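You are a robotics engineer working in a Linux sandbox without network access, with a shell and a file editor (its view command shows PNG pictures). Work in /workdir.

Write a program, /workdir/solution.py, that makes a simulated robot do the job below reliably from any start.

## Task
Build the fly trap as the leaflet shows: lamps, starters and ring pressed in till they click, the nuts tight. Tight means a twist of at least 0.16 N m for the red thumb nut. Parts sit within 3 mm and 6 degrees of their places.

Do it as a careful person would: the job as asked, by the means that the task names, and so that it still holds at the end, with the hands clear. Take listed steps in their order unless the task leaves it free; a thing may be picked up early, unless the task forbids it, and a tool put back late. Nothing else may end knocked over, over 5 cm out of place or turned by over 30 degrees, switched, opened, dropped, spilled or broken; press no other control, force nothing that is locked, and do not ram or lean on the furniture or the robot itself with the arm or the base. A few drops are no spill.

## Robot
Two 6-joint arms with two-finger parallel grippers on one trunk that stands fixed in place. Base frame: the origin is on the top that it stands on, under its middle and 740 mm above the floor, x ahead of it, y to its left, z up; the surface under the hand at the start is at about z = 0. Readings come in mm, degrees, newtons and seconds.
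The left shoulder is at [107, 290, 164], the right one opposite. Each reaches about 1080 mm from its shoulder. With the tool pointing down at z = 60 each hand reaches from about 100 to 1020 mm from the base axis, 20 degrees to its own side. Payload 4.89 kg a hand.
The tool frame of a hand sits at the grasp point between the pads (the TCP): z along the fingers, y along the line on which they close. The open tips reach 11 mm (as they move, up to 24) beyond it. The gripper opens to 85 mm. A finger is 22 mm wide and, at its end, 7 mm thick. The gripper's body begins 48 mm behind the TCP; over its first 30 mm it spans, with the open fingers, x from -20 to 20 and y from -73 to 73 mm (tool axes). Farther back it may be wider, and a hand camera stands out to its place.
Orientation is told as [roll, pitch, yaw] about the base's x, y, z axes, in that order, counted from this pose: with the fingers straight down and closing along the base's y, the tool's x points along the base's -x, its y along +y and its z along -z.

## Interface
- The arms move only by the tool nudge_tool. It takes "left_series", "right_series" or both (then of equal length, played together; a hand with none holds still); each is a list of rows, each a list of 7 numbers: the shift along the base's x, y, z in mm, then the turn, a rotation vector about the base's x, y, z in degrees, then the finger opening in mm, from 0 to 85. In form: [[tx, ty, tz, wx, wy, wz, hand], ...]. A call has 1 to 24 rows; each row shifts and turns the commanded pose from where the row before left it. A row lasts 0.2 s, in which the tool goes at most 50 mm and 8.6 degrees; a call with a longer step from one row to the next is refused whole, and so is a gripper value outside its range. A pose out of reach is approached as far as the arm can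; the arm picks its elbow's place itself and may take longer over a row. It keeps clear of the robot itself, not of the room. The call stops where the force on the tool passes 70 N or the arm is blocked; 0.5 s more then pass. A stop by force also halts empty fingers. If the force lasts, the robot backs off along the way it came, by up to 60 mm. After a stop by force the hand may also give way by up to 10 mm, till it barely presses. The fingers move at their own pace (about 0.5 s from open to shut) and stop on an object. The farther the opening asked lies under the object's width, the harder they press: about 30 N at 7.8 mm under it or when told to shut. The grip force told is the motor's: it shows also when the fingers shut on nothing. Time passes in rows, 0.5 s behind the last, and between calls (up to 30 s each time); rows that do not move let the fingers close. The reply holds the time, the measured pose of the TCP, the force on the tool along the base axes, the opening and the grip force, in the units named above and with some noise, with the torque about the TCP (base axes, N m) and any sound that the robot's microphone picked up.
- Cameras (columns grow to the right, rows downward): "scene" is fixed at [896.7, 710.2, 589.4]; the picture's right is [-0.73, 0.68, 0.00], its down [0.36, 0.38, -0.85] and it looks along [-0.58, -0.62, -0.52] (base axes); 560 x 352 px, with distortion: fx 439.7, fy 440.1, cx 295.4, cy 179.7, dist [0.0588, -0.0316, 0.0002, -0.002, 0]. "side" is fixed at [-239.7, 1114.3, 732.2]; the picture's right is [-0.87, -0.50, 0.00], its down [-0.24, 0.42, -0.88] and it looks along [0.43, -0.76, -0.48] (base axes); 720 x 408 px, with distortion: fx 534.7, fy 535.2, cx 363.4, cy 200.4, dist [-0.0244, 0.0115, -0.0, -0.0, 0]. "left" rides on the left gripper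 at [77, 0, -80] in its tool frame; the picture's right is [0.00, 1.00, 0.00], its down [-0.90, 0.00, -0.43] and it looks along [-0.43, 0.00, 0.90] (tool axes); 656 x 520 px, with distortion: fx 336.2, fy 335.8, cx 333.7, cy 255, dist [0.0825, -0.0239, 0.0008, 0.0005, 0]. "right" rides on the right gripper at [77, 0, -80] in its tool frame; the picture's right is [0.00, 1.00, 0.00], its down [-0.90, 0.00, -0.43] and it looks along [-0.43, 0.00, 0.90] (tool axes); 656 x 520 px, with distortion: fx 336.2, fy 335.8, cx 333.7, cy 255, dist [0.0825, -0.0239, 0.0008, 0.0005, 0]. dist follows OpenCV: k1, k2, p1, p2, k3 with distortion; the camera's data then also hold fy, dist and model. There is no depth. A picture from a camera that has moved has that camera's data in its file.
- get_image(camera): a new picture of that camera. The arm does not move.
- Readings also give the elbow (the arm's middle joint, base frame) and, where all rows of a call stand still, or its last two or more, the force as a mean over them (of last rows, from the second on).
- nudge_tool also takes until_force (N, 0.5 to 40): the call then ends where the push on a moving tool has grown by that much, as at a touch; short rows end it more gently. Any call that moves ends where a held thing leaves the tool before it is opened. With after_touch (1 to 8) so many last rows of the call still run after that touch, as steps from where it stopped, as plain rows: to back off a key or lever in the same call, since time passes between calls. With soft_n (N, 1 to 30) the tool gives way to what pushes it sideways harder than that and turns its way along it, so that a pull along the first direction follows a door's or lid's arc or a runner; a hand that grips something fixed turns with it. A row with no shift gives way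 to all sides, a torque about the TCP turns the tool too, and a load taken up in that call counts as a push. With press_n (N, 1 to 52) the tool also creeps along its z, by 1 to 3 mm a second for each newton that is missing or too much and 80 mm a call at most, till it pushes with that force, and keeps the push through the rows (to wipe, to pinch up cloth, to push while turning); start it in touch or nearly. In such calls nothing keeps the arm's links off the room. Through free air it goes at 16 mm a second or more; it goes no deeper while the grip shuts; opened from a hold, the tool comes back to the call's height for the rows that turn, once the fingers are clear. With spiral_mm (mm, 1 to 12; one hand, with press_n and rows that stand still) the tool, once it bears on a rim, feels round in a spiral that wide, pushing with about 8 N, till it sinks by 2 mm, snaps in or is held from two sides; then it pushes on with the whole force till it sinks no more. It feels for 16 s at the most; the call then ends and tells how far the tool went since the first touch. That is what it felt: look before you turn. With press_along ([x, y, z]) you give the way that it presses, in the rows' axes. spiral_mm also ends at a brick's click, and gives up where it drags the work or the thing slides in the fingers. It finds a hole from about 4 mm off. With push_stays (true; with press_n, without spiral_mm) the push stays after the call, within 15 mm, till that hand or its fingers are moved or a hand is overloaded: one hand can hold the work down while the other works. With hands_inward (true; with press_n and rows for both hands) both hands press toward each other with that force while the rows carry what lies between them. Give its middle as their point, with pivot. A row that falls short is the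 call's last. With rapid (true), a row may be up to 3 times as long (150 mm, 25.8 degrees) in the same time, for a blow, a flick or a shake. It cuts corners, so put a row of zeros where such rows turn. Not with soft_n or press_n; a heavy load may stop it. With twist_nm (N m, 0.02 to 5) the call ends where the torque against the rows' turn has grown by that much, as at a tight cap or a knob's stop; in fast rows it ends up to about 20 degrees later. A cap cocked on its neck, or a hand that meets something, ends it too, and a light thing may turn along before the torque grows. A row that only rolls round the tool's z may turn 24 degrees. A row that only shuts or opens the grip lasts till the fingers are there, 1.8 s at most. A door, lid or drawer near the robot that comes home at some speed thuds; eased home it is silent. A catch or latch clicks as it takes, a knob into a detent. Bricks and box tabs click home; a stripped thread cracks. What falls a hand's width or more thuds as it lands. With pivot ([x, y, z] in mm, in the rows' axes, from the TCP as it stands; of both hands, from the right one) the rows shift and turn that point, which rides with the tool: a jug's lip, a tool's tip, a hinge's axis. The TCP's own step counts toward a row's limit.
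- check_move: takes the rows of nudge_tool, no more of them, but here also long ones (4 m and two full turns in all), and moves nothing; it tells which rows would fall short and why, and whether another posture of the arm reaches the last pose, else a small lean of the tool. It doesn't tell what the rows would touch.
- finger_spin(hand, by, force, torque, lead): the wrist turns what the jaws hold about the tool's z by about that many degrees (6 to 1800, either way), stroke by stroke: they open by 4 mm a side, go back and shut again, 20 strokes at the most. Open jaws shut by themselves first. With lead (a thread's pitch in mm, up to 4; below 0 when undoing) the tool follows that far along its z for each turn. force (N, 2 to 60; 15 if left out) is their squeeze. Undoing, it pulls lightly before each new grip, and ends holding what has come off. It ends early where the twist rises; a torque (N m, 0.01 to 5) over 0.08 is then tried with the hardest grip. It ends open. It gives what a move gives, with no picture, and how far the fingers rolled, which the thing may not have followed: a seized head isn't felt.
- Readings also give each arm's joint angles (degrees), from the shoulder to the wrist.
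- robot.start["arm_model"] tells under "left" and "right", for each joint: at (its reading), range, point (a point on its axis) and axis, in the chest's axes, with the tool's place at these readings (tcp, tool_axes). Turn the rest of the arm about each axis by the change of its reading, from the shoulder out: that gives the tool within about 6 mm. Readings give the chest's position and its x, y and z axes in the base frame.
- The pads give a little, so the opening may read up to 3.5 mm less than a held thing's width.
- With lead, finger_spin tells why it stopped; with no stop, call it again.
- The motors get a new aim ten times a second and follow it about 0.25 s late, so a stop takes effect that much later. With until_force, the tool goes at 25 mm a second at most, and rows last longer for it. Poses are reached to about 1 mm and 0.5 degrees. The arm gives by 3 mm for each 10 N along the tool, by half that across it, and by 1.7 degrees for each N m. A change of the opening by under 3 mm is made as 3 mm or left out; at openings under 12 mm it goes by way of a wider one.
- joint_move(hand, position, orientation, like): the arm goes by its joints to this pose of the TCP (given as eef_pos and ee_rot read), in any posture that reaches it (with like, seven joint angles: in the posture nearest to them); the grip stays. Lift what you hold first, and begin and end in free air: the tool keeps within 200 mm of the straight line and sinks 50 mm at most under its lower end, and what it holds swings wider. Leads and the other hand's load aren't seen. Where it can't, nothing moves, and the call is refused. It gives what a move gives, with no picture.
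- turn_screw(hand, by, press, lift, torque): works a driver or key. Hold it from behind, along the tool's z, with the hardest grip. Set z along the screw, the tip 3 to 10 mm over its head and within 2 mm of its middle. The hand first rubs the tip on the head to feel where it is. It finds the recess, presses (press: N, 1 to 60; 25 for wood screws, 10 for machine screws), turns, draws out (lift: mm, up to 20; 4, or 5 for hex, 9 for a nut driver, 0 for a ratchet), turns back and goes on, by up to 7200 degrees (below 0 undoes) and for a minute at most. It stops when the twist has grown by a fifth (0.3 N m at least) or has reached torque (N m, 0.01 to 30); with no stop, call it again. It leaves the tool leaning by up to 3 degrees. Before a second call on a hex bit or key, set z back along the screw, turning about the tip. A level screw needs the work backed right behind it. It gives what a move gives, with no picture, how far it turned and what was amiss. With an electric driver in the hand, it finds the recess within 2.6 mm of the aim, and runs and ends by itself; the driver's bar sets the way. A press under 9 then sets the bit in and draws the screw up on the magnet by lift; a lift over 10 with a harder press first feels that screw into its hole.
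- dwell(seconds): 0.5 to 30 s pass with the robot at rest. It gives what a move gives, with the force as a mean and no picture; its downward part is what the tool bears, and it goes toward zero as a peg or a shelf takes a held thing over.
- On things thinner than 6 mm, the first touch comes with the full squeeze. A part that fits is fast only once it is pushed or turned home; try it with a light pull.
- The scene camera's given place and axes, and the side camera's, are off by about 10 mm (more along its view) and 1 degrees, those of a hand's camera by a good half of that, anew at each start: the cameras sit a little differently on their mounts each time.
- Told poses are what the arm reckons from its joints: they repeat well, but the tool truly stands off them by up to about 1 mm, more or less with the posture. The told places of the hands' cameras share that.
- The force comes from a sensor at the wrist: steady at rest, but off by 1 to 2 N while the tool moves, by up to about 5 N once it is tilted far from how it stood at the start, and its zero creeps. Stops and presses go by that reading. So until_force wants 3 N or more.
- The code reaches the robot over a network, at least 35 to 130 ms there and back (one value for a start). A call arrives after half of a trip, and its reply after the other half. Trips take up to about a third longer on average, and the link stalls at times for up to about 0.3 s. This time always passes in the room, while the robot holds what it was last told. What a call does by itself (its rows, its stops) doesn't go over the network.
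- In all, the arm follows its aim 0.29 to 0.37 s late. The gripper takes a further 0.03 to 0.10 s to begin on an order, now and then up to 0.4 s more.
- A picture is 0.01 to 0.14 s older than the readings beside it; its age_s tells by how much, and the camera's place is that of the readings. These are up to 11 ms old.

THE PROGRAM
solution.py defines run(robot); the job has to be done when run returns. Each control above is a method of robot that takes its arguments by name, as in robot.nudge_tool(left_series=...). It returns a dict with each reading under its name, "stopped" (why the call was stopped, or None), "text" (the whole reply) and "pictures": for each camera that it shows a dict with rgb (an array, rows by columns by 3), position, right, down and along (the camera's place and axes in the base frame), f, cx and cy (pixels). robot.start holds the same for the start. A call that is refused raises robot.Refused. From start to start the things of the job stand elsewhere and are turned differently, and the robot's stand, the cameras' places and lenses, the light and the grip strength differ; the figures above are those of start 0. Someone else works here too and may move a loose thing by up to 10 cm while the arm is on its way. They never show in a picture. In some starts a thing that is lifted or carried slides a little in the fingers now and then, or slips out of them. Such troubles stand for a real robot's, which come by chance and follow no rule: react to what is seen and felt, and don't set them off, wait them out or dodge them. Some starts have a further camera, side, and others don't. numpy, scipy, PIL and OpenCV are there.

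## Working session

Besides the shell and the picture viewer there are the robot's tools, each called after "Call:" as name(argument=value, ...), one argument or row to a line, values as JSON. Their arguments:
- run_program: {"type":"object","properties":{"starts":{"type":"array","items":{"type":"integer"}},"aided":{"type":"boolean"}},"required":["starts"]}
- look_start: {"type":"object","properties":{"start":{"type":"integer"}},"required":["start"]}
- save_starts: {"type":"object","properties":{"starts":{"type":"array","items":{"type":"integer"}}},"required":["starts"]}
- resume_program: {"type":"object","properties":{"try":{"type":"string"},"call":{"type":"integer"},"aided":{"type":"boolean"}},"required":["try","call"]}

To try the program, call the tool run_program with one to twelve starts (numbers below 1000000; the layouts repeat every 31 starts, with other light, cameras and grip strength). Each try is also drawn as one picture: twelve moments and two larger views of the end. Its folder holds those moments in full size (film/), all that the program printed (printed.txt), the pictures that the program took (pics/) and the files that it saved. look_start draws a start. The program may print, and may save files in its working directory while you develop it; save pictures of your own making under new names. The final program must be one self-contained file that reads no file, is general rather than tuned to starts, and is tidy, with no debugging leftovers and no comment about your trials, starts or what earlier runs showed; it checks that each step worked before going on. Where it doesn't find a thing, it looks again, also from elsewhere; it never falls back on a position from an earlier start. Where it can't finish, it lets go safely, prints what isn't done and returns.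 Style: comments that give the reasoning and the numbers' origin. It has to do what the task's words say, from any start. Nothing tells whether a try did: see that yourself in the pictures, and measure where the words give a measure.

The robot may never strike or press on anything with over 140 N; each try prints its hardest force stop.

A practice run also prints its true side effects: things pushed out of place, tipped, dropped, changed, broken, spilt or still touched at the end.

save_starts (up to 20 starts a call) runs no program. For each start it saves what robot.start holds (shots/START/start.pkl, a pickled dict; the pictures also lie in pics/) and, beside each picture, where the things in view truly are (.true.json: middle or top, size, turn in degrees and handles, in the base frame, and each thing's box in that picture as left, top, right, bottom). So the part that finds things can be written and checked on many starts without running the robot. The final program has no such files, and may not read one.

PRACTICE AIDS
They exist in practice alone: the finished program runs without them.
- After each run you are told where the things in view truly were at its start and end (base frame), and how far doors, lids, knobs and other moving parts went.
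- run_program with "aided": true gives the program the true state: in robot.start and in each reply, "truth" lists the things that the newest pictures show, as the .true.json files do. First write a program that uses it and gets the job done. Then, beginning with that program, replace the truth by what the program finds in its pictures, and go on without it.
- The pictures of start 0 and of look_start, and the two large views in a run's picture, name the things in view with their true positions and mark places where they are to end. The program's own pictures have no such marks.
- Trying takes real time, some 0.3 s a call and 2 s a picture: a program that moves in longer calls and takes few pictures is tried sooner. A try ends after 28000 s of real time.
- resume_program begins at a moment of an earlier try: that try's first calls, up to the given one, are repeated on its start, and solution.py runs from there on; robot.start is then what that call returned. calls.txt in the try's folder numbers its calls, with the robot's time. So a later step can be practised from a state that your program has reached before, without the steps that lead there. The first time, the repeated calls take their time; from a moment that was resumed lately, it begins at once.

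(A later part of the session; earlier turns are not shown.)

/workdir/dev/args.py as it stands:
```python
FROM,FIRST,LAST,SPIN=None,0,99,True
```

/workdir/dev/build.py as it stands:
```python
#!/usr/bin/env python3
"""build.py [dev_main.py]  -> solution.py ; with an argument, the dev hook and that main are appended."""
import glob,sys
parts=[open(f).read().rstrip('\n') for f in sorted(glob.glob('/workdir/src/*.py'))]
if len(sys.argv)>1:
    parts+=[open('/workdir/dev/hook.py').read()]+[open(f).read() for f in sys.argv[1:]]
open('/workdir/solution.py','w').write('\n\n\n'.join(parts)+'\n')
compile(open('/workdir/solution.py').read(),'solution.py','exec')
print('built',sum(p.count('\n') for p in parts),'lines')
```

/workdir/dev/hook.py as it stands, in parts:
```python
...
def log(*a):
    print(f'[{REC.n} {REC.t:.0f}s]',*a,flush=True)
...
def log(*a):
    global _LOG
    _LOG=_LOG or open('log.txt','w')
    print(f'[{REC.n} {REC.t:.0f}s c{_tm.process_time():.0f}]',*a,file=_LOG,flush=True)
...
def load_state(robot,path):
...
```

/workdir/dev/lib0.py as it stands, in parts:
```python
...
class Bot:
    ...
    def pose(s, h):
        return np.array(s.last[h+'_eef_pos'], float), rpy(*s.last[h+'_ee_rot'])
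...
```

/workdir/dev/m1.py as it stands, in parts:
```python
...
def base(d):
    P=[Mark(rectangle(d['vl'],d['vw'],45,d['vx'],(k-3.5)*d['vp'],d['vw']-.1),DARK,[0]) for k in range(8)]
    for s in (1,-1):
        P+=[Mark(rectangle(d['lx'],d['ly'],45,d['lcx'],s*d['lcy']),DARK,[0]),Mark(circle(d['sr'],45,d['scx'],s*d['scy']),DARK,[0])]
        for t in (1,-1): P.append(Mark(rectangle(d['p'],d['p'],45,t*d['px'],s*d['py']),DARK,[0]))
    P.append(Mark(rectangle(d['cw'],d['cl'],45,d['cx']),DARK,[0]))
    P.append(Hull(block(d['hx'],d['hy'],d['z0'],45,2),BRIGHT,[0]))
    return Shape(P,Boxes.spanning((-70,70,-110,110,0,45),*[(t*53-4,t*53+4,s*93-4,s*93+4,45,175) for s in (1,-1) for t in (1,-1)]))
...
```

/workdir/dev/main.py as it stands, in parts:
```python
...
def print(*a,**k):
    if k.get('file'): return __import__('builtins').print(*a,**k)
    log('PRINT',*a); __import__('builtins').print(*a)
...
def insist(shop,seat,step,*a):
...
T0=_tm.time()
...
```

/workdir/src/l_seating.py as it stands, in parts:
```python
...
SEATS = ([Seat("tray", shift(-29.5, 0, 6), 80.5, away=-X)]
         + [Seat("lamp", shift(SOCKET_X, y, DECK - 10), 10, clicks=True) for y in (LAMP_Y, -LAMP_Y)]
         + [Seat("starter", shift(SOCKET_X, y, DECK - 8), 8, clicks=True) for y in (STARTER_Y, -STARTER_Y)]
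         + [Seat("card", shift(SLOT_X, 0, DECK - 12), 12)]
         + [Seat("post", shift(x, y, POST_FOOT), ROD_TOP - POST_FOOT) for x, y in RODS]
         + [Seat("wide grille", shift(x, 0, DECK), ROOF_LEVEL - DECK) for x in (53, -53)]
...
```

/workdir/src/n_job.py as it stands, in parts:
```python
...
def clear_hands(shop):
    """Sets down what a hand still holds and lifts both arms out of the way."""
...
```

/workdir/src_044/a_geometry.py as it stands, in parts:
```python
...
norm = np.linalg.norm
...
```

```bash
cd /workdir && cat src/e_arms.py src/l_seating.py
```

```text
# ----------------------------------------------------------------------------
# Moving one arm
# ----------------------------------------------------------------------------
FAST = 46.0             # mm a row, just under the 50 that a row may go
DEGREES_PER_MM = 0.175  # a row of 46 mm may turn by 8 degrees, just under the limit of 8.6
MOST_ROWS = 24
SLIP = 28.0             # mm that a part can slide down the pads and still be held


class Trouble(Exception):
    """A step did not go as meant. Whoever catches it looks again and tries anew."""


class NoWay(Trouble):
    """An arm can't get to where it should be; nothing was touched."""


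class Gone(Trouble):
    """A thing is not where it was thought to be: it was moved, or it slipped out of the fingers."""

    def __init__(self, thing, why):
        super().__init__(f"the {thing.kind} {why}")
        self.thing = thing


class Lost(Exception):
    """Trying again won't help."""


def step_between(start, end):
    """Shift and rotation vector from one pose to another, as a row wants them."""
    return np.r_[end[:3, 3] - start[:3, 3], rotation_between(start, end)]


def stepped(pose, step):
    return frame(pose[:3, 3] + step[:3], turn(*step[3:])[:3, :3] @ pose[:3, :3])


def effort(start, end):
    """Length of a move in mm, where a turn counts as the shift that takes as long."""
    step = step_between(start, end)
    return max(norm(step[:3]), norm(step[3:]) / DEGREES_PER_MM)


def straight(start, end, spacing):
    step = step_between(start, end)
    return [stepped(start, part * step) for part in np.linspace(0, 1, 2 + int(effort(start, end) / spacing))]


def resampled(poses, pace):
    """Poses at most `pace` apart along a path. Long rows start and end gently, or the lagging arm cuts corners."""
    ends = np.r_[0, np.cumsum([effort(a, b) + 1e-6 for a, b in zip(poses, poses[1:])])]
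    for count in itertools.count(math.ceil(ends[-1] / pace)):
        rank = np.minimum(np.arange(count), np.arange(count)[::-1])
        shares = np.minimum(1, (rank + 0.7) / 1.7) if pace > 10 else np.ones(count)
        if shares.sum() * pace >= ends[-1]:
            break
    places = np.interp(np.cumsum(shares) / shares.sum() * ends[-1], ends, np.arange(len(poses)))
    before = np.minimum(places.astype(int), len(poses) - 2)
    return [stepped(poses[k], (place - k) * step_between(poses[k], poses[k + 1])) for k, place in zip(before, places)]


class Arm:
    """One arm with its gripper and camera. `tool` is its measured pose, and `aim` the pose that rows start from."""

    def __init__(self, robot, name, sign):
        self.robot, self.name, self.sign = robot, name, sign
        self.other = None
        self.camera_fix = np.zeros(6)       # how the camera truly sits on its mount
        self.held = self.hold = None        # the thing in the fingers, and how it was taken
        self.grip = None                    # its pose in the tool frame
        self.sounds, self.heard_pop = "", False
        self.read(robot.start)
        self.aim, self.asked = self.tool, self.opening

    def read(self, reply):
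        def told(what):
            return np.array(reply[f"{self.name}_{what}"], float)

        self.tool = frame(told("eef_pos"), Rotation.from_euler("xyz", told("ee_rot"), degrees=True).as_matrix()) @ DOWN
        self.opening = float(np.clip(told("opening"), 0, 85))
        self.force = told("mean force" if f"{self.name}_mean force" in reply else "ft_force")
        self.posture = Posture(self.sign, np.delete(told("joint angles"), 2))    # the third reading is a dummy
        if self.held:
            self.held.pose = self.tool @ self.grip

    def call(self, control, **arguments):
        try:
            reply = getattr(self.robot, control)(**arguments)
        except self.robot.Refused as refusal:
            raise Trouble(f"{control} was refused: {refusal}") from refusal
        self.read(reply)
        self.other.read(reply)
        self.sounds += reply["text"]
        self.heard_pop |= "pop" in reply["text"]
        return reply

    def nudge(self, steps, **options):
        """Plays these steps; returns why the call was stopped, or None."""
        rows = [[float(value) for value in (*step, self.asked)] for step in steps]
        reply = self.call("nudge_tool", **{f"{self.name}_series": rows}, **options)
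        stopped = reply["stopped"]
        for step in steps:
            self.aim = stepped(self.aim, step)
        # The joints stick, and scatter the tool by half a millimetre about its aim. Making up for all of that
        # in the next move would double the scatter, so only a part of it is believed.
        lost = stopped or effort(self.aim, self.tool) > 5
        self.aim = stepped(self.aim, (1.0 if lost else 0.3) * step_between(self.aim, self.tool))
        if self.held and (self.opening < 0.3 * self.hold.width or "left the tool" in (stopped or "")):
            thing, self.held = self.held, None
            raise Gone(thing, "slipped out of the fingers")
        if "pop" in reply["text"]:
            raise Trouble("a catch was heard to let go")
        return stopped

    def follow(self, legs, pace=FAST, **options):
        """Runs along paths of poses, with a short rest between them; returns why it was stopped, or None."""
        steps = []
        for leg in legs:
            poses = [leg[0]] + resampled(leg, pace)
            steps += [np.zeros(6)] * bool(steps) + [step_between(a, b) for a, b in zip(poses, poses[1:])]
        for part in np.array_split(steps, math.ceil(len(steps) / MOST_ROWS)):
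            stopped = self.nudge(part, **options)
            if stopped:
                return stopped
        return None

    def glide(self, goal, pace=20.0):
        """Goes straight through free air."""
        stopped = self.follow([[self.aim, goal]], pace)
        if stopped or effort(self.tool, goal) > 10:
            raise Trouble(f"the {self.name} arm did not arrive ({stopped or 'out of reach'})")

    def objection(self, poses):
        """Why the robot would fall short on its way through these poses, or "" if it wouldn't."""
        if not self.held and abs(self.opening - self.asked) > 5:    # it reckons with the fingers as they stand
            self.open_to(self.asked)
        poses = [self.aim] + poses
        rows = [[float(value) for value in (*step_between(a, b), self.asked)] for a, b in zip(poses, poses[1:])]
        try:
            text = self.robot.check_move(**{f"{self.name}_series": rows})["text"]
        except self.robot.Refused as refusal:
            return str(refusal)
        return text if "fall short" in text else ""

    def feel(self, goal, force, pace):
        """Goes straight until the push has grown by `force`; tells whether it did."""
        return bool(self.follow([[self.aim, goal]], pace, until_force=force))

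    def open_to(self, opening):
        self.asked = float(np.clip(opening, 0, 85))
        self.nudge([np.zeros(6)])

    def body(self, opening=None):
        """The hand and what it holds, in the tool frame."""
        opening = self.opening if opening is None else opening
        boxes = finger_boxes(opening) + hand_boxes(opening)
        return boxes + self.held.shape.boxes.at(self.grip) if self.held else boxes

    def travelling_body(self):
        """Empty fingers go to the opening asked within a move's first rows. A load may slide down unnoticed."""
        if self.held:
            return self.body() + self.held.shape.boxes.at(shift(z=SLIP - 8) @ self.grip)
        return self.body(self.asked)

    def look(self):
        self.nudge(np.zeros((2, 6)))    # after a move the arm creeps on for most of a second
        picture = self.robot.get_image(camera=self.name)["pictures"][self.name]
        # The camera's told axes are steadier than the tool's angles, which come rounded to 0.1 degree.
        axes = Rotation.from_matrix(np.column_stack([picture[key] for key in ("right", "down", "along")]))
        tool = frame(self.tool[:3, 3], axes.as_matrix() @ MOUNT[:3, :3].T)
        shot = Shot(picture, tool @ MOUNT @ displaced(self.camera_fix), tool, self.opening)
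        shot.arm = self
        # What the robot itself hides; the camera's own box is the hand's last.
        shot.robot = (self.posture.boxes()[:5] + self.other.posture.boxes()
                      + (finger_boxes(self.opening) + hand_boxes(self.opening)[:-1]).at(tool)
                      + (finger_boxes(self.other.opening) + hand_boxes(self.other.opening)).at(self.other.tool))
        return shot

    def tool_for_eye(self, eye):
        return eye @ inv(MOUNT @ displaced(self.camera_fix))
# ----------------------------------------------------------------------------
# Putting a part in its place
# ----------------------------------------------------------------------------
POST_FOOT = DECK - 4
ROOF_LEVEL = POST_FOOT + 112
PITCH = 1.0     # mm, of the M6 rods
PROUD = 4.5     # mm: the touch tells that a part is home; a look from afar, which errs by 2 mm, backs that up
TIGHT = 0.2     # N m: the 0.16 asked for, plus what the wrist's reading may be off


class Seat:
    """A part's place in the base's frame. It comes in against `away`, first meets the trap `entry` mm out,
    and slides freely until it `bears` that far out: on its seat, on a catch or on the thread."""

    def __init__(self, kind, pose, entry, away=Z, clicks=False):
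        self.kind, self.pose, self.entry, self.away, self.clicks = kind, pose, entry, away, clicks
        self.bears = 7.0 if kind == "nut" else 1.4 if clicks else 0.1
        # A stop nearer than this is that bearing, as the reckoning errs by up to 2 mm. A plug that is half in can
        # only be on its catch; a nut may catch 2 mm over its thread, and a post on its pocket's rim, 4 mm out.
        self.through = entry / 2 if clicks else 8.4 if kind == "nut" else 2.5

    def out(self, distance):
        """The shift from the place to this far out. The tray rides in the middle of its 3 mm of headroom."""
        return frame(self.away * distance + Z * (1.5 if self.kind == "tray" else 0))


# In the leaflet's order.
SEATS = ([Seat("tray", shift(-29.5, 0, 6), 80.5, away=-X)]
         + [Seat("lamp", shift(SOCKET_X, y, DECK - 10), 10, clicks=True) for y in (LAMP_Y, -LAMP_Y)]
         + [Seat("starter", shift(SOCKET_X, y, DECK - 8), 8, clicks=True) for y in (STARTER_Y, -STARTER_Y)]
         + [Seat("card", shift(SLOT_X, 0, DECK - 12), 12)]
         + [Seat("post", shift(x, y, POST_FOOT), ROD_TOP - POST_FOOT) for x, y in RODS]
         + [Seat("wide grille", shift(x, 0, DECK), ROOF_LEVEL - DECK) for x in (53, -53)]
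         + [Seat("narrow grille", shift(0, y, DECK) @ turn(z=90), ROOF_LEVEL - DECK) for y in (93, -93)]
         + [Seat("roof", shift(z=ROOF_LEVEL), ROD_TOP - ROOF_LEVEL)]
         + [Seat("nut", shift(x, y, ROOF_LEVEL + 4), ROD_TOP - ROOF_LEVEL - 4) for x, y in RODS]
         + [Seat("ring", shift(z=ROOF_LEVEL + 24 - 13.8), 13.8, clicks=True)])


def ways_in(shop, arm, thing, seat, grip, opening):
    """The seat's pose in each of its alike turns that this grip can bring the part to, best first."""
    space, blinds = shop.space(arm, [thing], other_gives_way=True), shop.blinds([thing])
    ways = []
    for place in (seat.pose @ alike for alike in turned_alike(seat.kind)):
        poses = [shop.base.pose @ seat.out(out) @ place for out in np.linspace(0, seat.entry + SLIP + 10, 6)]
        tools = [pose @ inv(grip) for pose in poses]
        gap = space.least_gap(arm.sign, tools, empty_hand(opening), 4)
        if gap > 1:
            hidden = blinds.hide((tools[-2] @ MOUNT)[:3, 3], thing.shape.boxes.at(poses[-2]).corners()).any(0).mean()
            roll = abs(Posture.reaching(arm.sign, tools[0]).joints[5])
            ways.append((3 * hidden + roll / 100 - gap / 2, len(ways), place))
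    return [place for _, _, place in sorted(ways)]


def hover(shop, arm, seat):
    """Carries the part to outside its place; returns that place and whether the other arm watches."""
    thing = arm.held
    places = ways_in(shop, arm, thing, seat, arm.grip, arm.hold.opening)
    if not places:
        raise NoWay(f"the {thing.kind} can't be put in as it is held")
    place = places[0]

    def tool_at(out, lift=0.0):
        return shop.base.pose @ shift(z=lift) @ seat.out(out) @ place @ inv(arm.grip)

    # The first stop is far enough out for a part that has slid in the fingers on the way.
    far = (seat.entry + 10, SLIP + 10) if thing.kind == "tray" else (seat.entry + SLIP + 10, 0)
    shop.travel(arm, tool_at(*far), then=[tool_at(0)])
    near = shop.base.pose @ seat.out(seat.entry + 4) @ place
    tools = [arm.tool, tool_at(seat.entry), tool_at(0)]
    if thing.kind == "nut":    # the hand is going to spin, and its camera with it
        tools += [frame(tools[-1][:3, 3]) @ turn(z=angle) @ DOWN for angle in range(0, 360, 45)]
    return place, post_watcher(shop, arm, thing.shape.boxes.at(near).corners(), tools)


def still_out(shop, arm, seat):
    """How far the held part has yet to go."""
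    return (apply(inv(shop.base.pose), arm.held.pose[:3, 3]) - seat.pose[:3, 3]) @ seat.away


def advance(shop, arm, seat, to, force, pace):
    """Goes straight on from where the tool is until the part is `to` mm out; tells whether it met something."""
    way = shop.base.pose[:3, :3] @ seat.away * (to - still_out(shop, arm, seat))
    return still_out(shop, arm, seat) > to + 0.3 and arm.feel(frame(way) @ arm.aim, force, pace)


def tap_offsets(seat, count):
    """Sideways offsets that wind outward from nothing like a sunflower's seeds, to 2 mm at the 25th.
    A panel is tried across its slot with each end on its own; the roof is also turned a little."""
    a, b = 0.4 * math.sqrt(count) * np.array([math.cos(2.4 * count), math.sin(2.4 * count)])
    third = 0.25 * math.sqrt(count) * math.sin(1.7 * count)
    reach = norm(SHAPES[seat.kind].boxes.halves[0, :2])
    if seat.kind == "tray":
        return shift(0, a, third / 2)
    if seat.kind == "card" or seat.kind.endswith("grille"):
        return shift(a, third) @ turn(z=math.degrees(0.7 * b / reach))
    return shift(a, b) @ turn(z=math.degrees(third / max(reach, 40)))


def slide_home(shop, arm, seat, place):
    """Slides the part in until it bears. Where it catches before that, it is lifted and tapped down a little to
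    one side. Taps of under 4 N neither push the light trap about much nor turn a panel in the fingers."""
    middle, aside, deepest, misses = seat.pose, seat.pose, math.inf, 0
    while misses < 14:
        inside, free = still_out(shop, arm, seat) < seat.entry - 1.2, arm.force
        force = 3.5 + (min(misses, 3) + 6 * seat.clicks) * inside
        # A stop comes 0.3 s late, so the tool creeps wherever it may meet something.
        stages = [(seat.entry - 6, force, 0.7), (seat.bears + 7, force + 2, 4), (seat.bears - 5, force + 2, 1)]
        for to, limit, pace in stages if seat.entry > 16 else [(seat.bears - 5, force, 0.7)]:
            if advance(shop, arm, seat, to, limit, pace):
                break
        caught = still_out(shop, arm, seat)
        if caught < seat.through:
            return
        if caught < deepest - 2:
            middle, deepest, misses = aside, caught, 0
        # A chamfer pushes the part toward the hole; under 1.5 N that is lost in the sensor's noise.
        push = shop.base.pose[:3, :3].T @ (arm.force - free)
        push -= seat.away * (push @ seat.away)
        if norm(push) > 1.5:
            middle = aside = frame(0.5 * unit(push)) @ aside
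        else:
            aside = middle @ tap_offsets(seat, misses)
        misses += 1
        arm.glide(shop.base.pose @ seat.out(caught + 1.5) @ aside @ inv(seat.pose) @ place @ inv(arm.grip), 4)
    raise Trouble(f"the {seat.kind} does not go in")


def press_home(shop, arm, seat):
    """Tells whether the catch snapped, which takes 14 to 20 N. The arm gives by 1 mm for each 3 N, so it aims
    well past the place."""
    for force in (24, 32, 40):
        if "snap" not in arm.sounds:
            advance(shop, arm, seat, -4 - force / 2.5, force, 1)
    return "snap" in arm.sounds


def let_go(arm, back=50.0):
    arm.held = None
    arm.open_to(arm.hold.opening)
    arm.glide(backed(arm.tool, back), 10)


def take_again(shop, arm, thing):
    """Grips a part that stands in its seat, squarely from above."""
    hold = min(holds_from_above(thing.kind), key=lambda hold: 200 * hold.cost + effort(arm.tool, hold.tool(thing)))
    arm.asked = hold.opening
    shop.travel(arm, hold.tool(thing, 45))
    grasp(arm, thing, hold)


def tighten(shop, arm):
    """Spins a nut that sits on its rod down the six turns to the roof. Tells whether it is tight: the wrist has met
    the twist, and another try from a fresh grip has gained nothing."""
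    nut = arm.held
    if angle_between(arm.tool[:3, 2], -Z) > 3:    # the wrist only spins about its own axis
        let_go(arm)
        nut.pose = frame(nut.pose[:3, 3]) @ turn(z=heading(arm.tool[:3, 1]))
        take_again(shop, arm, nut)
    arm.held = None
    for _ in range(6):
        reply = arm.call("finger_spin", hand=arm.name, by=1800, lead=PITCH, force=15, torque=TIGHT)
        arm.aim, why = arm.tool, reply["stopped"] or ""
        if why and "twist" not in why:
            return False
        if why and reply["fingers rolled"] < 20:
            # A last pull for a margin; on the smooth nut the pads slip at little more than this.
            arm.call("finger_spin", hand=arm.name, by=30, lead=PITCH, force=30, torque=1.5 * TIGHT)
            arm.aim = arm.tool
            return True
    return False


def look_at_seat(shop, arm, thing, seat, place, watched):
    """How far out of its place the part stands, now that the hand has left it. In doubt, other sides are tried."""
    def further_looks():
        corners = thing.shape.boxes.at(place).corners()
        outer_end = apply(shop.base.pose, corners[np.argsort(corners @ seat.away)[-4:]].mean(0))
        for azimuth in (30, -120, 150, -60):
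            shot = close_look(shop, [outer_end], [azimuth, azimuth + 30], (35, 20), (280, 350), [thing])
            if shot:
                place_trap(shop, shot)
                yield [shot]

    # The card leans in its slot by up to 3 degrees.
    stances = [frame(seat.away * out) @ place for out in (0, 4, 8)]
    stances += [place @ turn(y=lean) for lean in (2.5, -2.5) if seat.kind == "card"]
    for shots in itertools.chain([sight(shop, arm, watched)], further_looks()):
        best, best_share = None, 0.45
        for stance in stances:
            thing.pose = shop.base.pose @ stance
            fit = fit_resting(thing, shots, shop.blinds([thing]).grown(-0.3), sigma=(2, 2, 2, 1.5, 1.5, 3))
            off = step_between(place, inv(shop.base.pose) @ thing.pose)
            in_line = norm(np.cross(off[:3], seat.away)) < 3 and norm(off[3:]) < 6    # as the task has it
            if in_line and fit.share > best_share and fit.count >= 12:
                best, best_share = off[:3] @ seat.away, fit.share + 0.1
        thing.pose = shop.base.pose @ frame(seat.away * (best or 0.0)) @ place
        if best is not None:
            return best
    raise Gone(thing, "does not sit in its place")


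def put_in(shop, arm, seat):
    """Brings the held part home, lets go and checks it. One that still stands proud is gripped again."""
    thing = arm.held
    place, watched = hover(shop, arm, seat)
    arm.sounds = ""
    for attempt in range(3):
        try:
            if attempt:
                take_again(shop, arm, thing)
            else:
                line_up(shop, arm, seat.out(seat.entry + (10 if thing.kind == "tray" else 4)) @ place, watched)
            slide_home(shop, arm, seat, place)
            fast = tighten(shop, arm) if seat.kind == "nut" else not seat.clicks or press_home(shop, arm, seat)
        except Gone as gone:
            if gone.thing is not thing:
                raise
            fast = False    # it slipped, and may well have dropped into its place
        let_go(arm)
        if look_at_seat(shop, arm, thing, seat, place, watched and not attempt) < PROUD and fast:
            thing.pose, thing.support = shop.base.pose @ place, shop.base
            shop.built[seat] = thing
            return
    raise Lost(f"the {seat.kind} does not go home")
```

```bash
cd /workdir && grep -n "STATE before5\|pop" runs/044_start100/log.txt | cut -c1-200; cat dev/x_push.py | head -30; grep -n "built" src/*.py | cut -c1-160
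```

```text
144:[347 561s c49] STATE before5 347
145:[351 571s c50]   > left nudge_tool ['heard: pop']
_behind=behind
def run(robot):
    global REC
    REC=Rec(robot); shop=Workshop(REC)
    try:
        survey(shop); save_state(shop,'before0')
        feet=np.array([[60,420],[60,-420]])
        for kind in ('ring','starter','nut','lamp'):
            t=min(loose(shop,kind),key=lambda t:norm(feet-t.middle()[:2],axis=1).min())
            for what in ('carry','push')[kind=='lamp':] if kind!='starter' else ('push','carry'):
                try:
                    log(what,kind,t.middle())
                    if what=='push': slide_out(shop,t,LANE.at(shop.base.pose)); find_again(shop,t)
                    else: move_aside(shop,t,LANE.at(shop.base.pose)); find_again(shop,t)
                except Trouble as e: log('TROUBLE',e)
    except Exception: log(_tb.format_exc()[-1500:])
    log('END real',round(_tm.time()-T0))
src/c_shapes.py:125:        self.support = support      # the rack that it stands in, or the base once it is built in
src/f_paths.py:182:        self.built = {}         # the part in each seat that has been filled
src/k_watching.py:38:    """The trap's pose as this shot has it. Posts and roof, once built in, help to tie the base down."""
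src/l_seating.py:223:            shop.built[seat] = thing
src/m_clearing.py:14:    """The things that aren't built in, or those of one kind."""
src/n_job.py:138:    """Whether a built-in part's place can be seen, and is empty."""
src/n_job.py:148:    """After a pop, each part that had clicked in is looked at, and one that has come out is built in again."""
src/n_job.py:149:    missing = [seat for seat, thing in shop.built.items() if seat.clicks and is_missing(shop, thing)]
src/n_job.py:153:        shop.built.pop(seat).support = None
src/n_job.py:203:        print("The fly trap is built.")
src/n_job.py:205:        print(f"Stopped: {trouble}. Not done: {', '.join(seat.kind for seat in SEATS if seat not in shop.built)}.")
```

```bash
cd /workdir && cat > dev/x_mend.py <<'E'
def run(robot):
    try:
        shop=load_state(robot,'044_start100/state_before5.pkl')
        for seat in SEATS[:5]:
            p=shop.base.pose@seat.pose
            shop.built[seat]=min((t for t in shop.things if t.kind==seat.kind),key=lambda t:norm(t.pose[:3,3]-p[:3,3]))
        shop.arms[0].heard_pop=True
        try:
            for seat in SEATS[5:7]: insist(shop,seat,build_in,seat)
        except (Trouble,Lost) as t: print('Stopped',t)
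        clear_hands(shop)
    except Exception: log(_tb.format_exc()[-1500:]); print('CRASH')
    log('END real',round(_tm.time()-T0))
E
python dev/build.py dev/args.py dev/main.py dev/x_mend.py
```

```text
built 2772 lines
```

Call:
resume_program(
  try="044_start100",
  call=351,
)

```text
start 100: the program ran to its end; ended at 838 s after 169 calls; force stops 0; side effects: none; picture: runs/045_start100/film.png
truly, at the start (base frame, mm): wide grille middle [598.0, 189.0, 59.0], turned -86.0 degrees; narrow grille middle [522.0, 244.0, 59.0], turned -86.0 degrees; wide grille middle [634.0, 191.0, 59.0], turned -86.0 degrees; narrow grille middle [531.0, 122.0, 59.0], turned -86.0 degrees; yellow trap card middle [562.0, 186.0, 59.0], turned -86.0 degrees; grooved post middle [410.0, 312.0, 72.0], turned -96.0 degrees; grooved post middle [406.0, 277.0, 72.0], turned -96.0 degrees; grooved post middle [402.0, 241.0, 72.0], turned -96.0 degrees; grooved post middle [398.0, 205.0, 72.0], turned -96.0 degrees; fly trap roof middle [465.0, -325.0, 12.0], turned -90.0 degrees; orange catch tray middle [262.0, -287.0, 10.0], turned 27.0 degrees; blue lamp middle [361.0, 455.0, 8.0], turned -110.0 degrees; lamp starter middle [189.0, 70.0, 11.0], turned -78.0 degrees; blue lamp middle [99.0, 245.0, 8.0], turned -38.0 degrees; lamp starter middle [147.0, 332.0, 11.0], turned -134.0 degrees; red thumb nut middle [322.0, -412.0, 8.0], turned 70.0 degrees
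truly, at the end (base frame, mm): wide grille middle [598.0, 188.0, 59.0], turned -86.0 degrees; narrow grille middle [521.0, 244.0, 59.0], turned -86.0 degrees; wide grille middle [634.0, 191.0, 59.0], turned -86.0 degrees; narrow grille middle [531.0, 122.0, 59.0], turned -86.0 degrees; yellow trap card middle [406.0, -50.0, 86.0], turned -90.0 degrees; grooved post middle [410.0, 312.0, 72.0], turned -96.0 degrees; grooved post middle [406.0, 277.0, 72.0], turned -96.0 degrees; grooved post middle [402.0, 241.0, 72.0], turned -96.0 degrees; grooved post middle [428.0, 43.0, 97.0], turned 180.0 degrees; fly trap roof middle [465.0, -325.0, 12.0], turned -90.0 degrees; orange catch tray middle [333.0, -51.0, 16.0], turned -90.0 degrees; blue lamp middle [367.0, -23.0, 86.0], turned -90.0 degrees; lamp starter middle [367.0, 16.0, 55.0], turned 169.0 degrees; blue lamp middle [367.0, -77.0, 86.0], turned 90.0 degrees; lamp starter middle [367.0, -116.0, 55.0], turned -14.0 degrees; red thumb nut middle [322.0, -412.0, 8.0], turned 70.0 degrees
lamp: the lamp is not where it was
lamp: the lamp had to be moved first
```

```bash
cd /workdir && grep -v "STATE\|stop on" runs/045_start100/log.txt | cut -c1-170 | head -70
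```

```text
[347 571s c1] SEAT 5 card build_in real 865
[351 574s c1]     fit_trap < place_trap [351] [0.95] 682 [ 0.09 -0.16 -0.14 -0.08  0.   -0.1 ] 361
[351 574s c1]     fit_resting < is_missing [351] [0.93] 156 [ 0.21  0.33  0.92 -0.02  0.4  -0.07] 50
[355 578s c1]     fit_trap < place_trap [355] [0.96] 532 [ 0.42  0.1  -0.08 -0.02  0.03  0.02] 274
[355 578s c1]     fit_resting < is_missing [355] [0.01] 120 [ 0.04 -0.04  0.03 -0.02 -0.02 -0.  ] -30
[355 578s c1] SEAT 2 lamp build_in real 875
[363 591s c2]     fit_resting < look_again [363] [0.12] 142 [-2.47 -4.68 -0.    0.    0.01  2.33] -26
[363 591s c2] build_in:2514 / take:2466 / wrapper:2733 / pick:1753
[363 591s c2] PRINT lamp: the lamp is not where it was
[369 599s c2]     fit_resting < look_again [369] [0.34] 32 [ 1.52  3.4   0.    0.   -0.   -0.71] -1
[373 604s c2]     fit_resting < look_again [373] [0.35] 31 [ 2.51  4.41  0.    0.   -0.    1.02] 0
[377 611s c2]   found lamp [625.73 -57.     8.26] [-1.   -0.   -0.05]
[382 620s c4]     fit_resting < look_again [382] [0.97] 232 [1.24 1.07 0.17 0.   0.   0.2 ] 95
[386 627s c4]   picked left 27.2 cost 2.0 F [-0.1 -0.1  0.3]
[393 645s c5]   set down left [548.3  -1.2  79.9]
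[393 645s c5] build_in:2514 / take:2476
[393 645s c5] PRINT lamp: the lamp had to be moved first
[400 655s c5]     fit_resting < look_again [400] [0.92] 286 [ 0.61 -0.54  0.17  0.01  0.   -0.54] 99
[404 663s c5]   picked right 36.0 cost 0.0 F [ 0.   0.4 -0.9]
[413 674s c5]     fit_held < measure_grip [411, 413] [0.5  0.73] 473 [-0.45  0.14  0.78  0.    0.06  0.06] 54
[413 674s c7]     fit_resting < hand_over [413] [0.73] 139 [-0.97  1.07  1.   -0.09 -0.05  0.2 ] 31
[418 684s c7]   handed to left 11.6
[426 700s c7]   hover left watched True [ -7.86 -26.93  82.64  -0.01   0.26   0.03]
[430 703s c7]     fit_trap < place_trap [428] [0.99] 842 [-0.29  0.61  0.03 -0.08 -0.16  0.13] 499
[430 703s c7]     fit_trap < sight [430] [0.97] 755 [ 0.55 -0.38  0.52 -0.01  0.15 -0.17] 422
[430 703s c7]     fit_held < measure_grip [428, 430] [0.62 0.77] 234 [-1.28 -0.08  1.61  0.    0.83 -0.01] 37
[435 709s c9]     fit_trap < place_trap [433] [0.98] 951 [-0.17  0.01  0.31 -0.08 -0.13 -0.02] 556
[435 709s c9]     fit_trap < sight [435] [0.96] 631 [ 0.57 -0.38  0.14  0.07  0.22 -0.15] 341
[435 709s c9]     fit_held < measure_grip [433, 435] [0.38 0.83] 165 [ 0.37 -0.   -0.62  0.   -0.39  0.  ] 29
[439 721s c10]   > left nudge_tool ['heard: snap', 'stopped in row 15 (left hand): touch']
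[445 726s c10]     fit_trap < place_trap [443] [0.98] 774 [ 0.09 -0.15 -0.42  0.02 -0.03 -0.01] 456
[445 726s c10]     fit_trap < sight [445] [0.95] 622 [ 0.49 -0.22  0.56  0.05  0.26 -0.16] 336
[445 726s c10]     fit_resting < look_at_seat [443, 445] [0.62 0.72] 323 [ 0.47 -0.39  0.99  0.07  0.17 -0.8 ] 47
[445 726s c10]     fit_resting < look_at_seat [443, 445] [0.49 0.58] 331 [ 0.27 -0.37  0.64  0.04  0.13  0.18] 21
[445 726s c11]     fit_resting < look_at_seat [443, 445] [0.44 0.53] 332 [ 0.24 -0.4  -0.29  0.15  0.16  0.1 ] 10
[445 726s c11]   seat out 1.0
[450 734s c11]     fit_resting < look_again [450] [0.98] 50 [-0.46  0.52  0.03  0.    0.02 -0.23] 15
[450 734s c11]     fit_resting < look_again [450] [1.] 154 [0.37 0.5  0.01 0.   0.   0.25] 56
[454 741s c11]   picked left 2.8 cost 0.0 F [-0.2 -0.5  0.4]
[458 750s c11]   hover left watched True [28.08  0.44 82.99 -0.03 -0.31  0.23]
[462 753s c11]     fit_trap < place_trap [460] [0.96] 635 [-0.36 -0.07  0.15  0.01 -0.04 -0.  ] 345
[462 753s c11]     fit_trap < sight [462] [0.97] 472 [ 0.72 -0.17  0.42  0.03  0.21 -0.17] 260
[462 753s c11]     fit_held < measure_grip [460, 462] [0.99 0.5 ] 310 [-0.78  0.29  0.14  0.01 -0.    0.08] 26
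[467 759s c13]     fit_trap < place_trap [465] [0.84] 570 [ 0.42  0.11  0.25 -0.03  0.05  0.  ] 252
[467 759s c13]     fit_trap < sight [467] [0.97] 445 [ 0.35 -0.24  0.2   0.04  0.18 -0.16] 229
[467 759s c13]     fit_held < measure_grip [465, 467] [0.99 0.58] 285 [ 0.01  0.3  -0.89  0.01  0.12  0.08] 30
[476 773s c14]     fit_trap < place_trap [474] [0.85] 630 [-0.18  0.03 -0.12  0.09 -0.02 -0.02] 282
[476 773s c14]     fit_trap < sight [476] [0.84] 397 [ 0.49 -0.29  0.28 -0.01  0.22 -0.17] 169
[476 773s c14]     fit_resting < look_at_seat [474, 476] [0.   0.96] 287 [ 1.35  0.84 -0.95 -0.17  1.84 -0.05] 6
[476 773s c14]     fit_resting < look_at_seat [474, 476] [0.   0.47] 300 [ 0.59  1.15 -0.02 -0.41  1.17 -0.72] -38
[476 773s c14]     fit_resting < look_at_seat [474, 476] [0.   0.45] 311 [ 0.6   1.21  0.01 -0.41  1.14 -0.76] -42
[476 773s c14]     fit_resting < look_at_seat [474, 476] [0.66 1.  ] 289 [ 0.74  0.85 -0.55 -0.01  0.99 -0.03] 57
[476 773s c14]     fit_resting < look_at_seat [474, 476] [0.   0.37] 290 [ 0.55  1.51 -0.   -0.96  0.28 -0.29] -47
[476 773s c14]   seat out -0.5
[476 773s c14] SEAT 6 post build_in real 1224
[483 785s c15]     fit_resting < look_again [483] [0.9] 214 [ 0.07 -0.92  0.21  0.01  0.   -0.35] 51
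[483 785s c15]     fit_resting < look_again [483] [0.74] 174 [0.12 0.25 0.1  0.01 0.01 0.06] 50
[487 792s c15]   picked right 20.0 cost 0.0 F [ 0.1 -0.2 -1. ]
[492 800s c15]   hover right watched True [ 52.55  92.86 208.37  -0.08   0.22 -89.95]
[496 803s c15]     fit_trap < place_trap [494] [0.93] 544 [ 0.03 -0.26 -0.34  0.01  0.09 -0.1 ] 283
[496 803s c15]     fit_trap < sight [496] [0.87] 451 [-0.28 -0.    0.38 -0.14  0.11  0.14] 190
[496 803s c15]     fit_held < measure_grip [494, 496] [0.65 0.52] 321 [ 0.42  0.02 -0.39 -0.02 -0.12  0.03] 66
[501 809s c17]     fit_trap < place_trap [499] [0.96] 596 [-0.24  0.11  0.12 -0.01  0.07 -0.01] 323
[501 809s c17]     fit_trap < sight [501] [0.88] 451 [ 0.07 -0.14  0.27 -0.12  0.09  0.15] 192
[501 809s c17]     fit_held < measure_grip [499, 501] [0.74 0.46] 314 [-0.    0.11  0.01 -0.02  0.02  0.03] 63
[512 831s c18]     fit_trap < place_trap [510] [0.82] 573 [ 0.2  -0.13  0.22  0.04  0.05 -0.  ] 233
[512 831s c18]     fit_trap < sight [512] [0.89] 396 [-0.01  0.19  0.13 -0.13  0.13  0.15] 172
[512 831s c18]     fit_resting < look_at_seat [510, 512] [0.94 0.8 ] 276 [ 0.57  0.71  0.71  0.04 -0.5  -0.05] 95
[512 831s c18]     fit_resting < look_at_seat [510, 512] [0.67 0.66] 309 [-0.08  0.81 -0.26  0.13  0.39  0.92] 56
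[512 831s c19]     fit_resting < look_at_seat [510, 512] [0.38 0.68] 310 [ 1.06 -0.11 -0.62 -0.16 -0.64  1.19] 23
```

View /workdir/runs/045_start100/film.png

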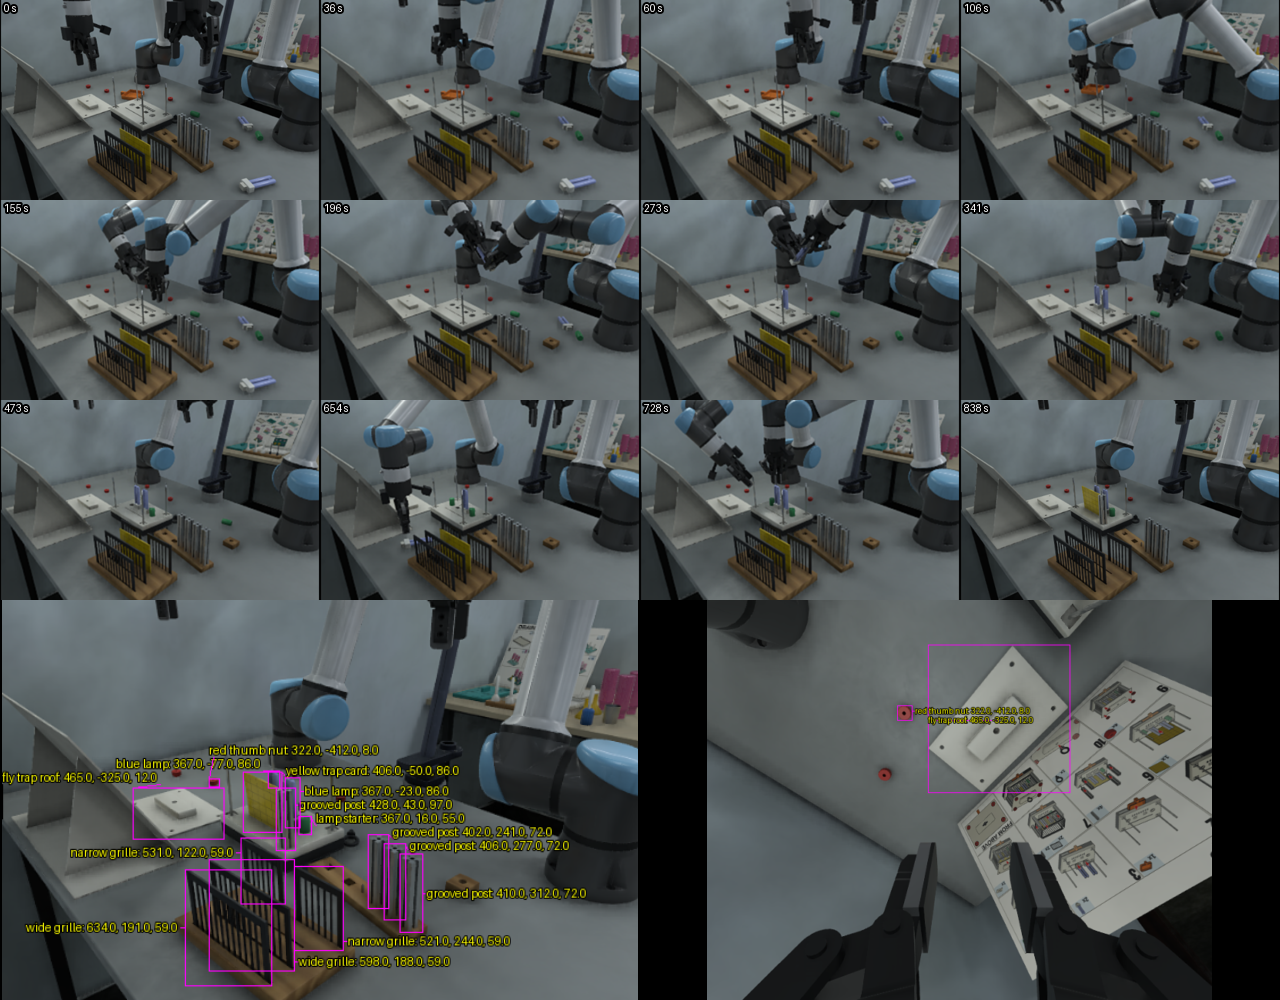

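```bash
cd /workdir && python dev/build.py dev/args.py dev/main.py && rm -rf src_046 && cp -r src src_046
```

```text
built 2759 lines
```

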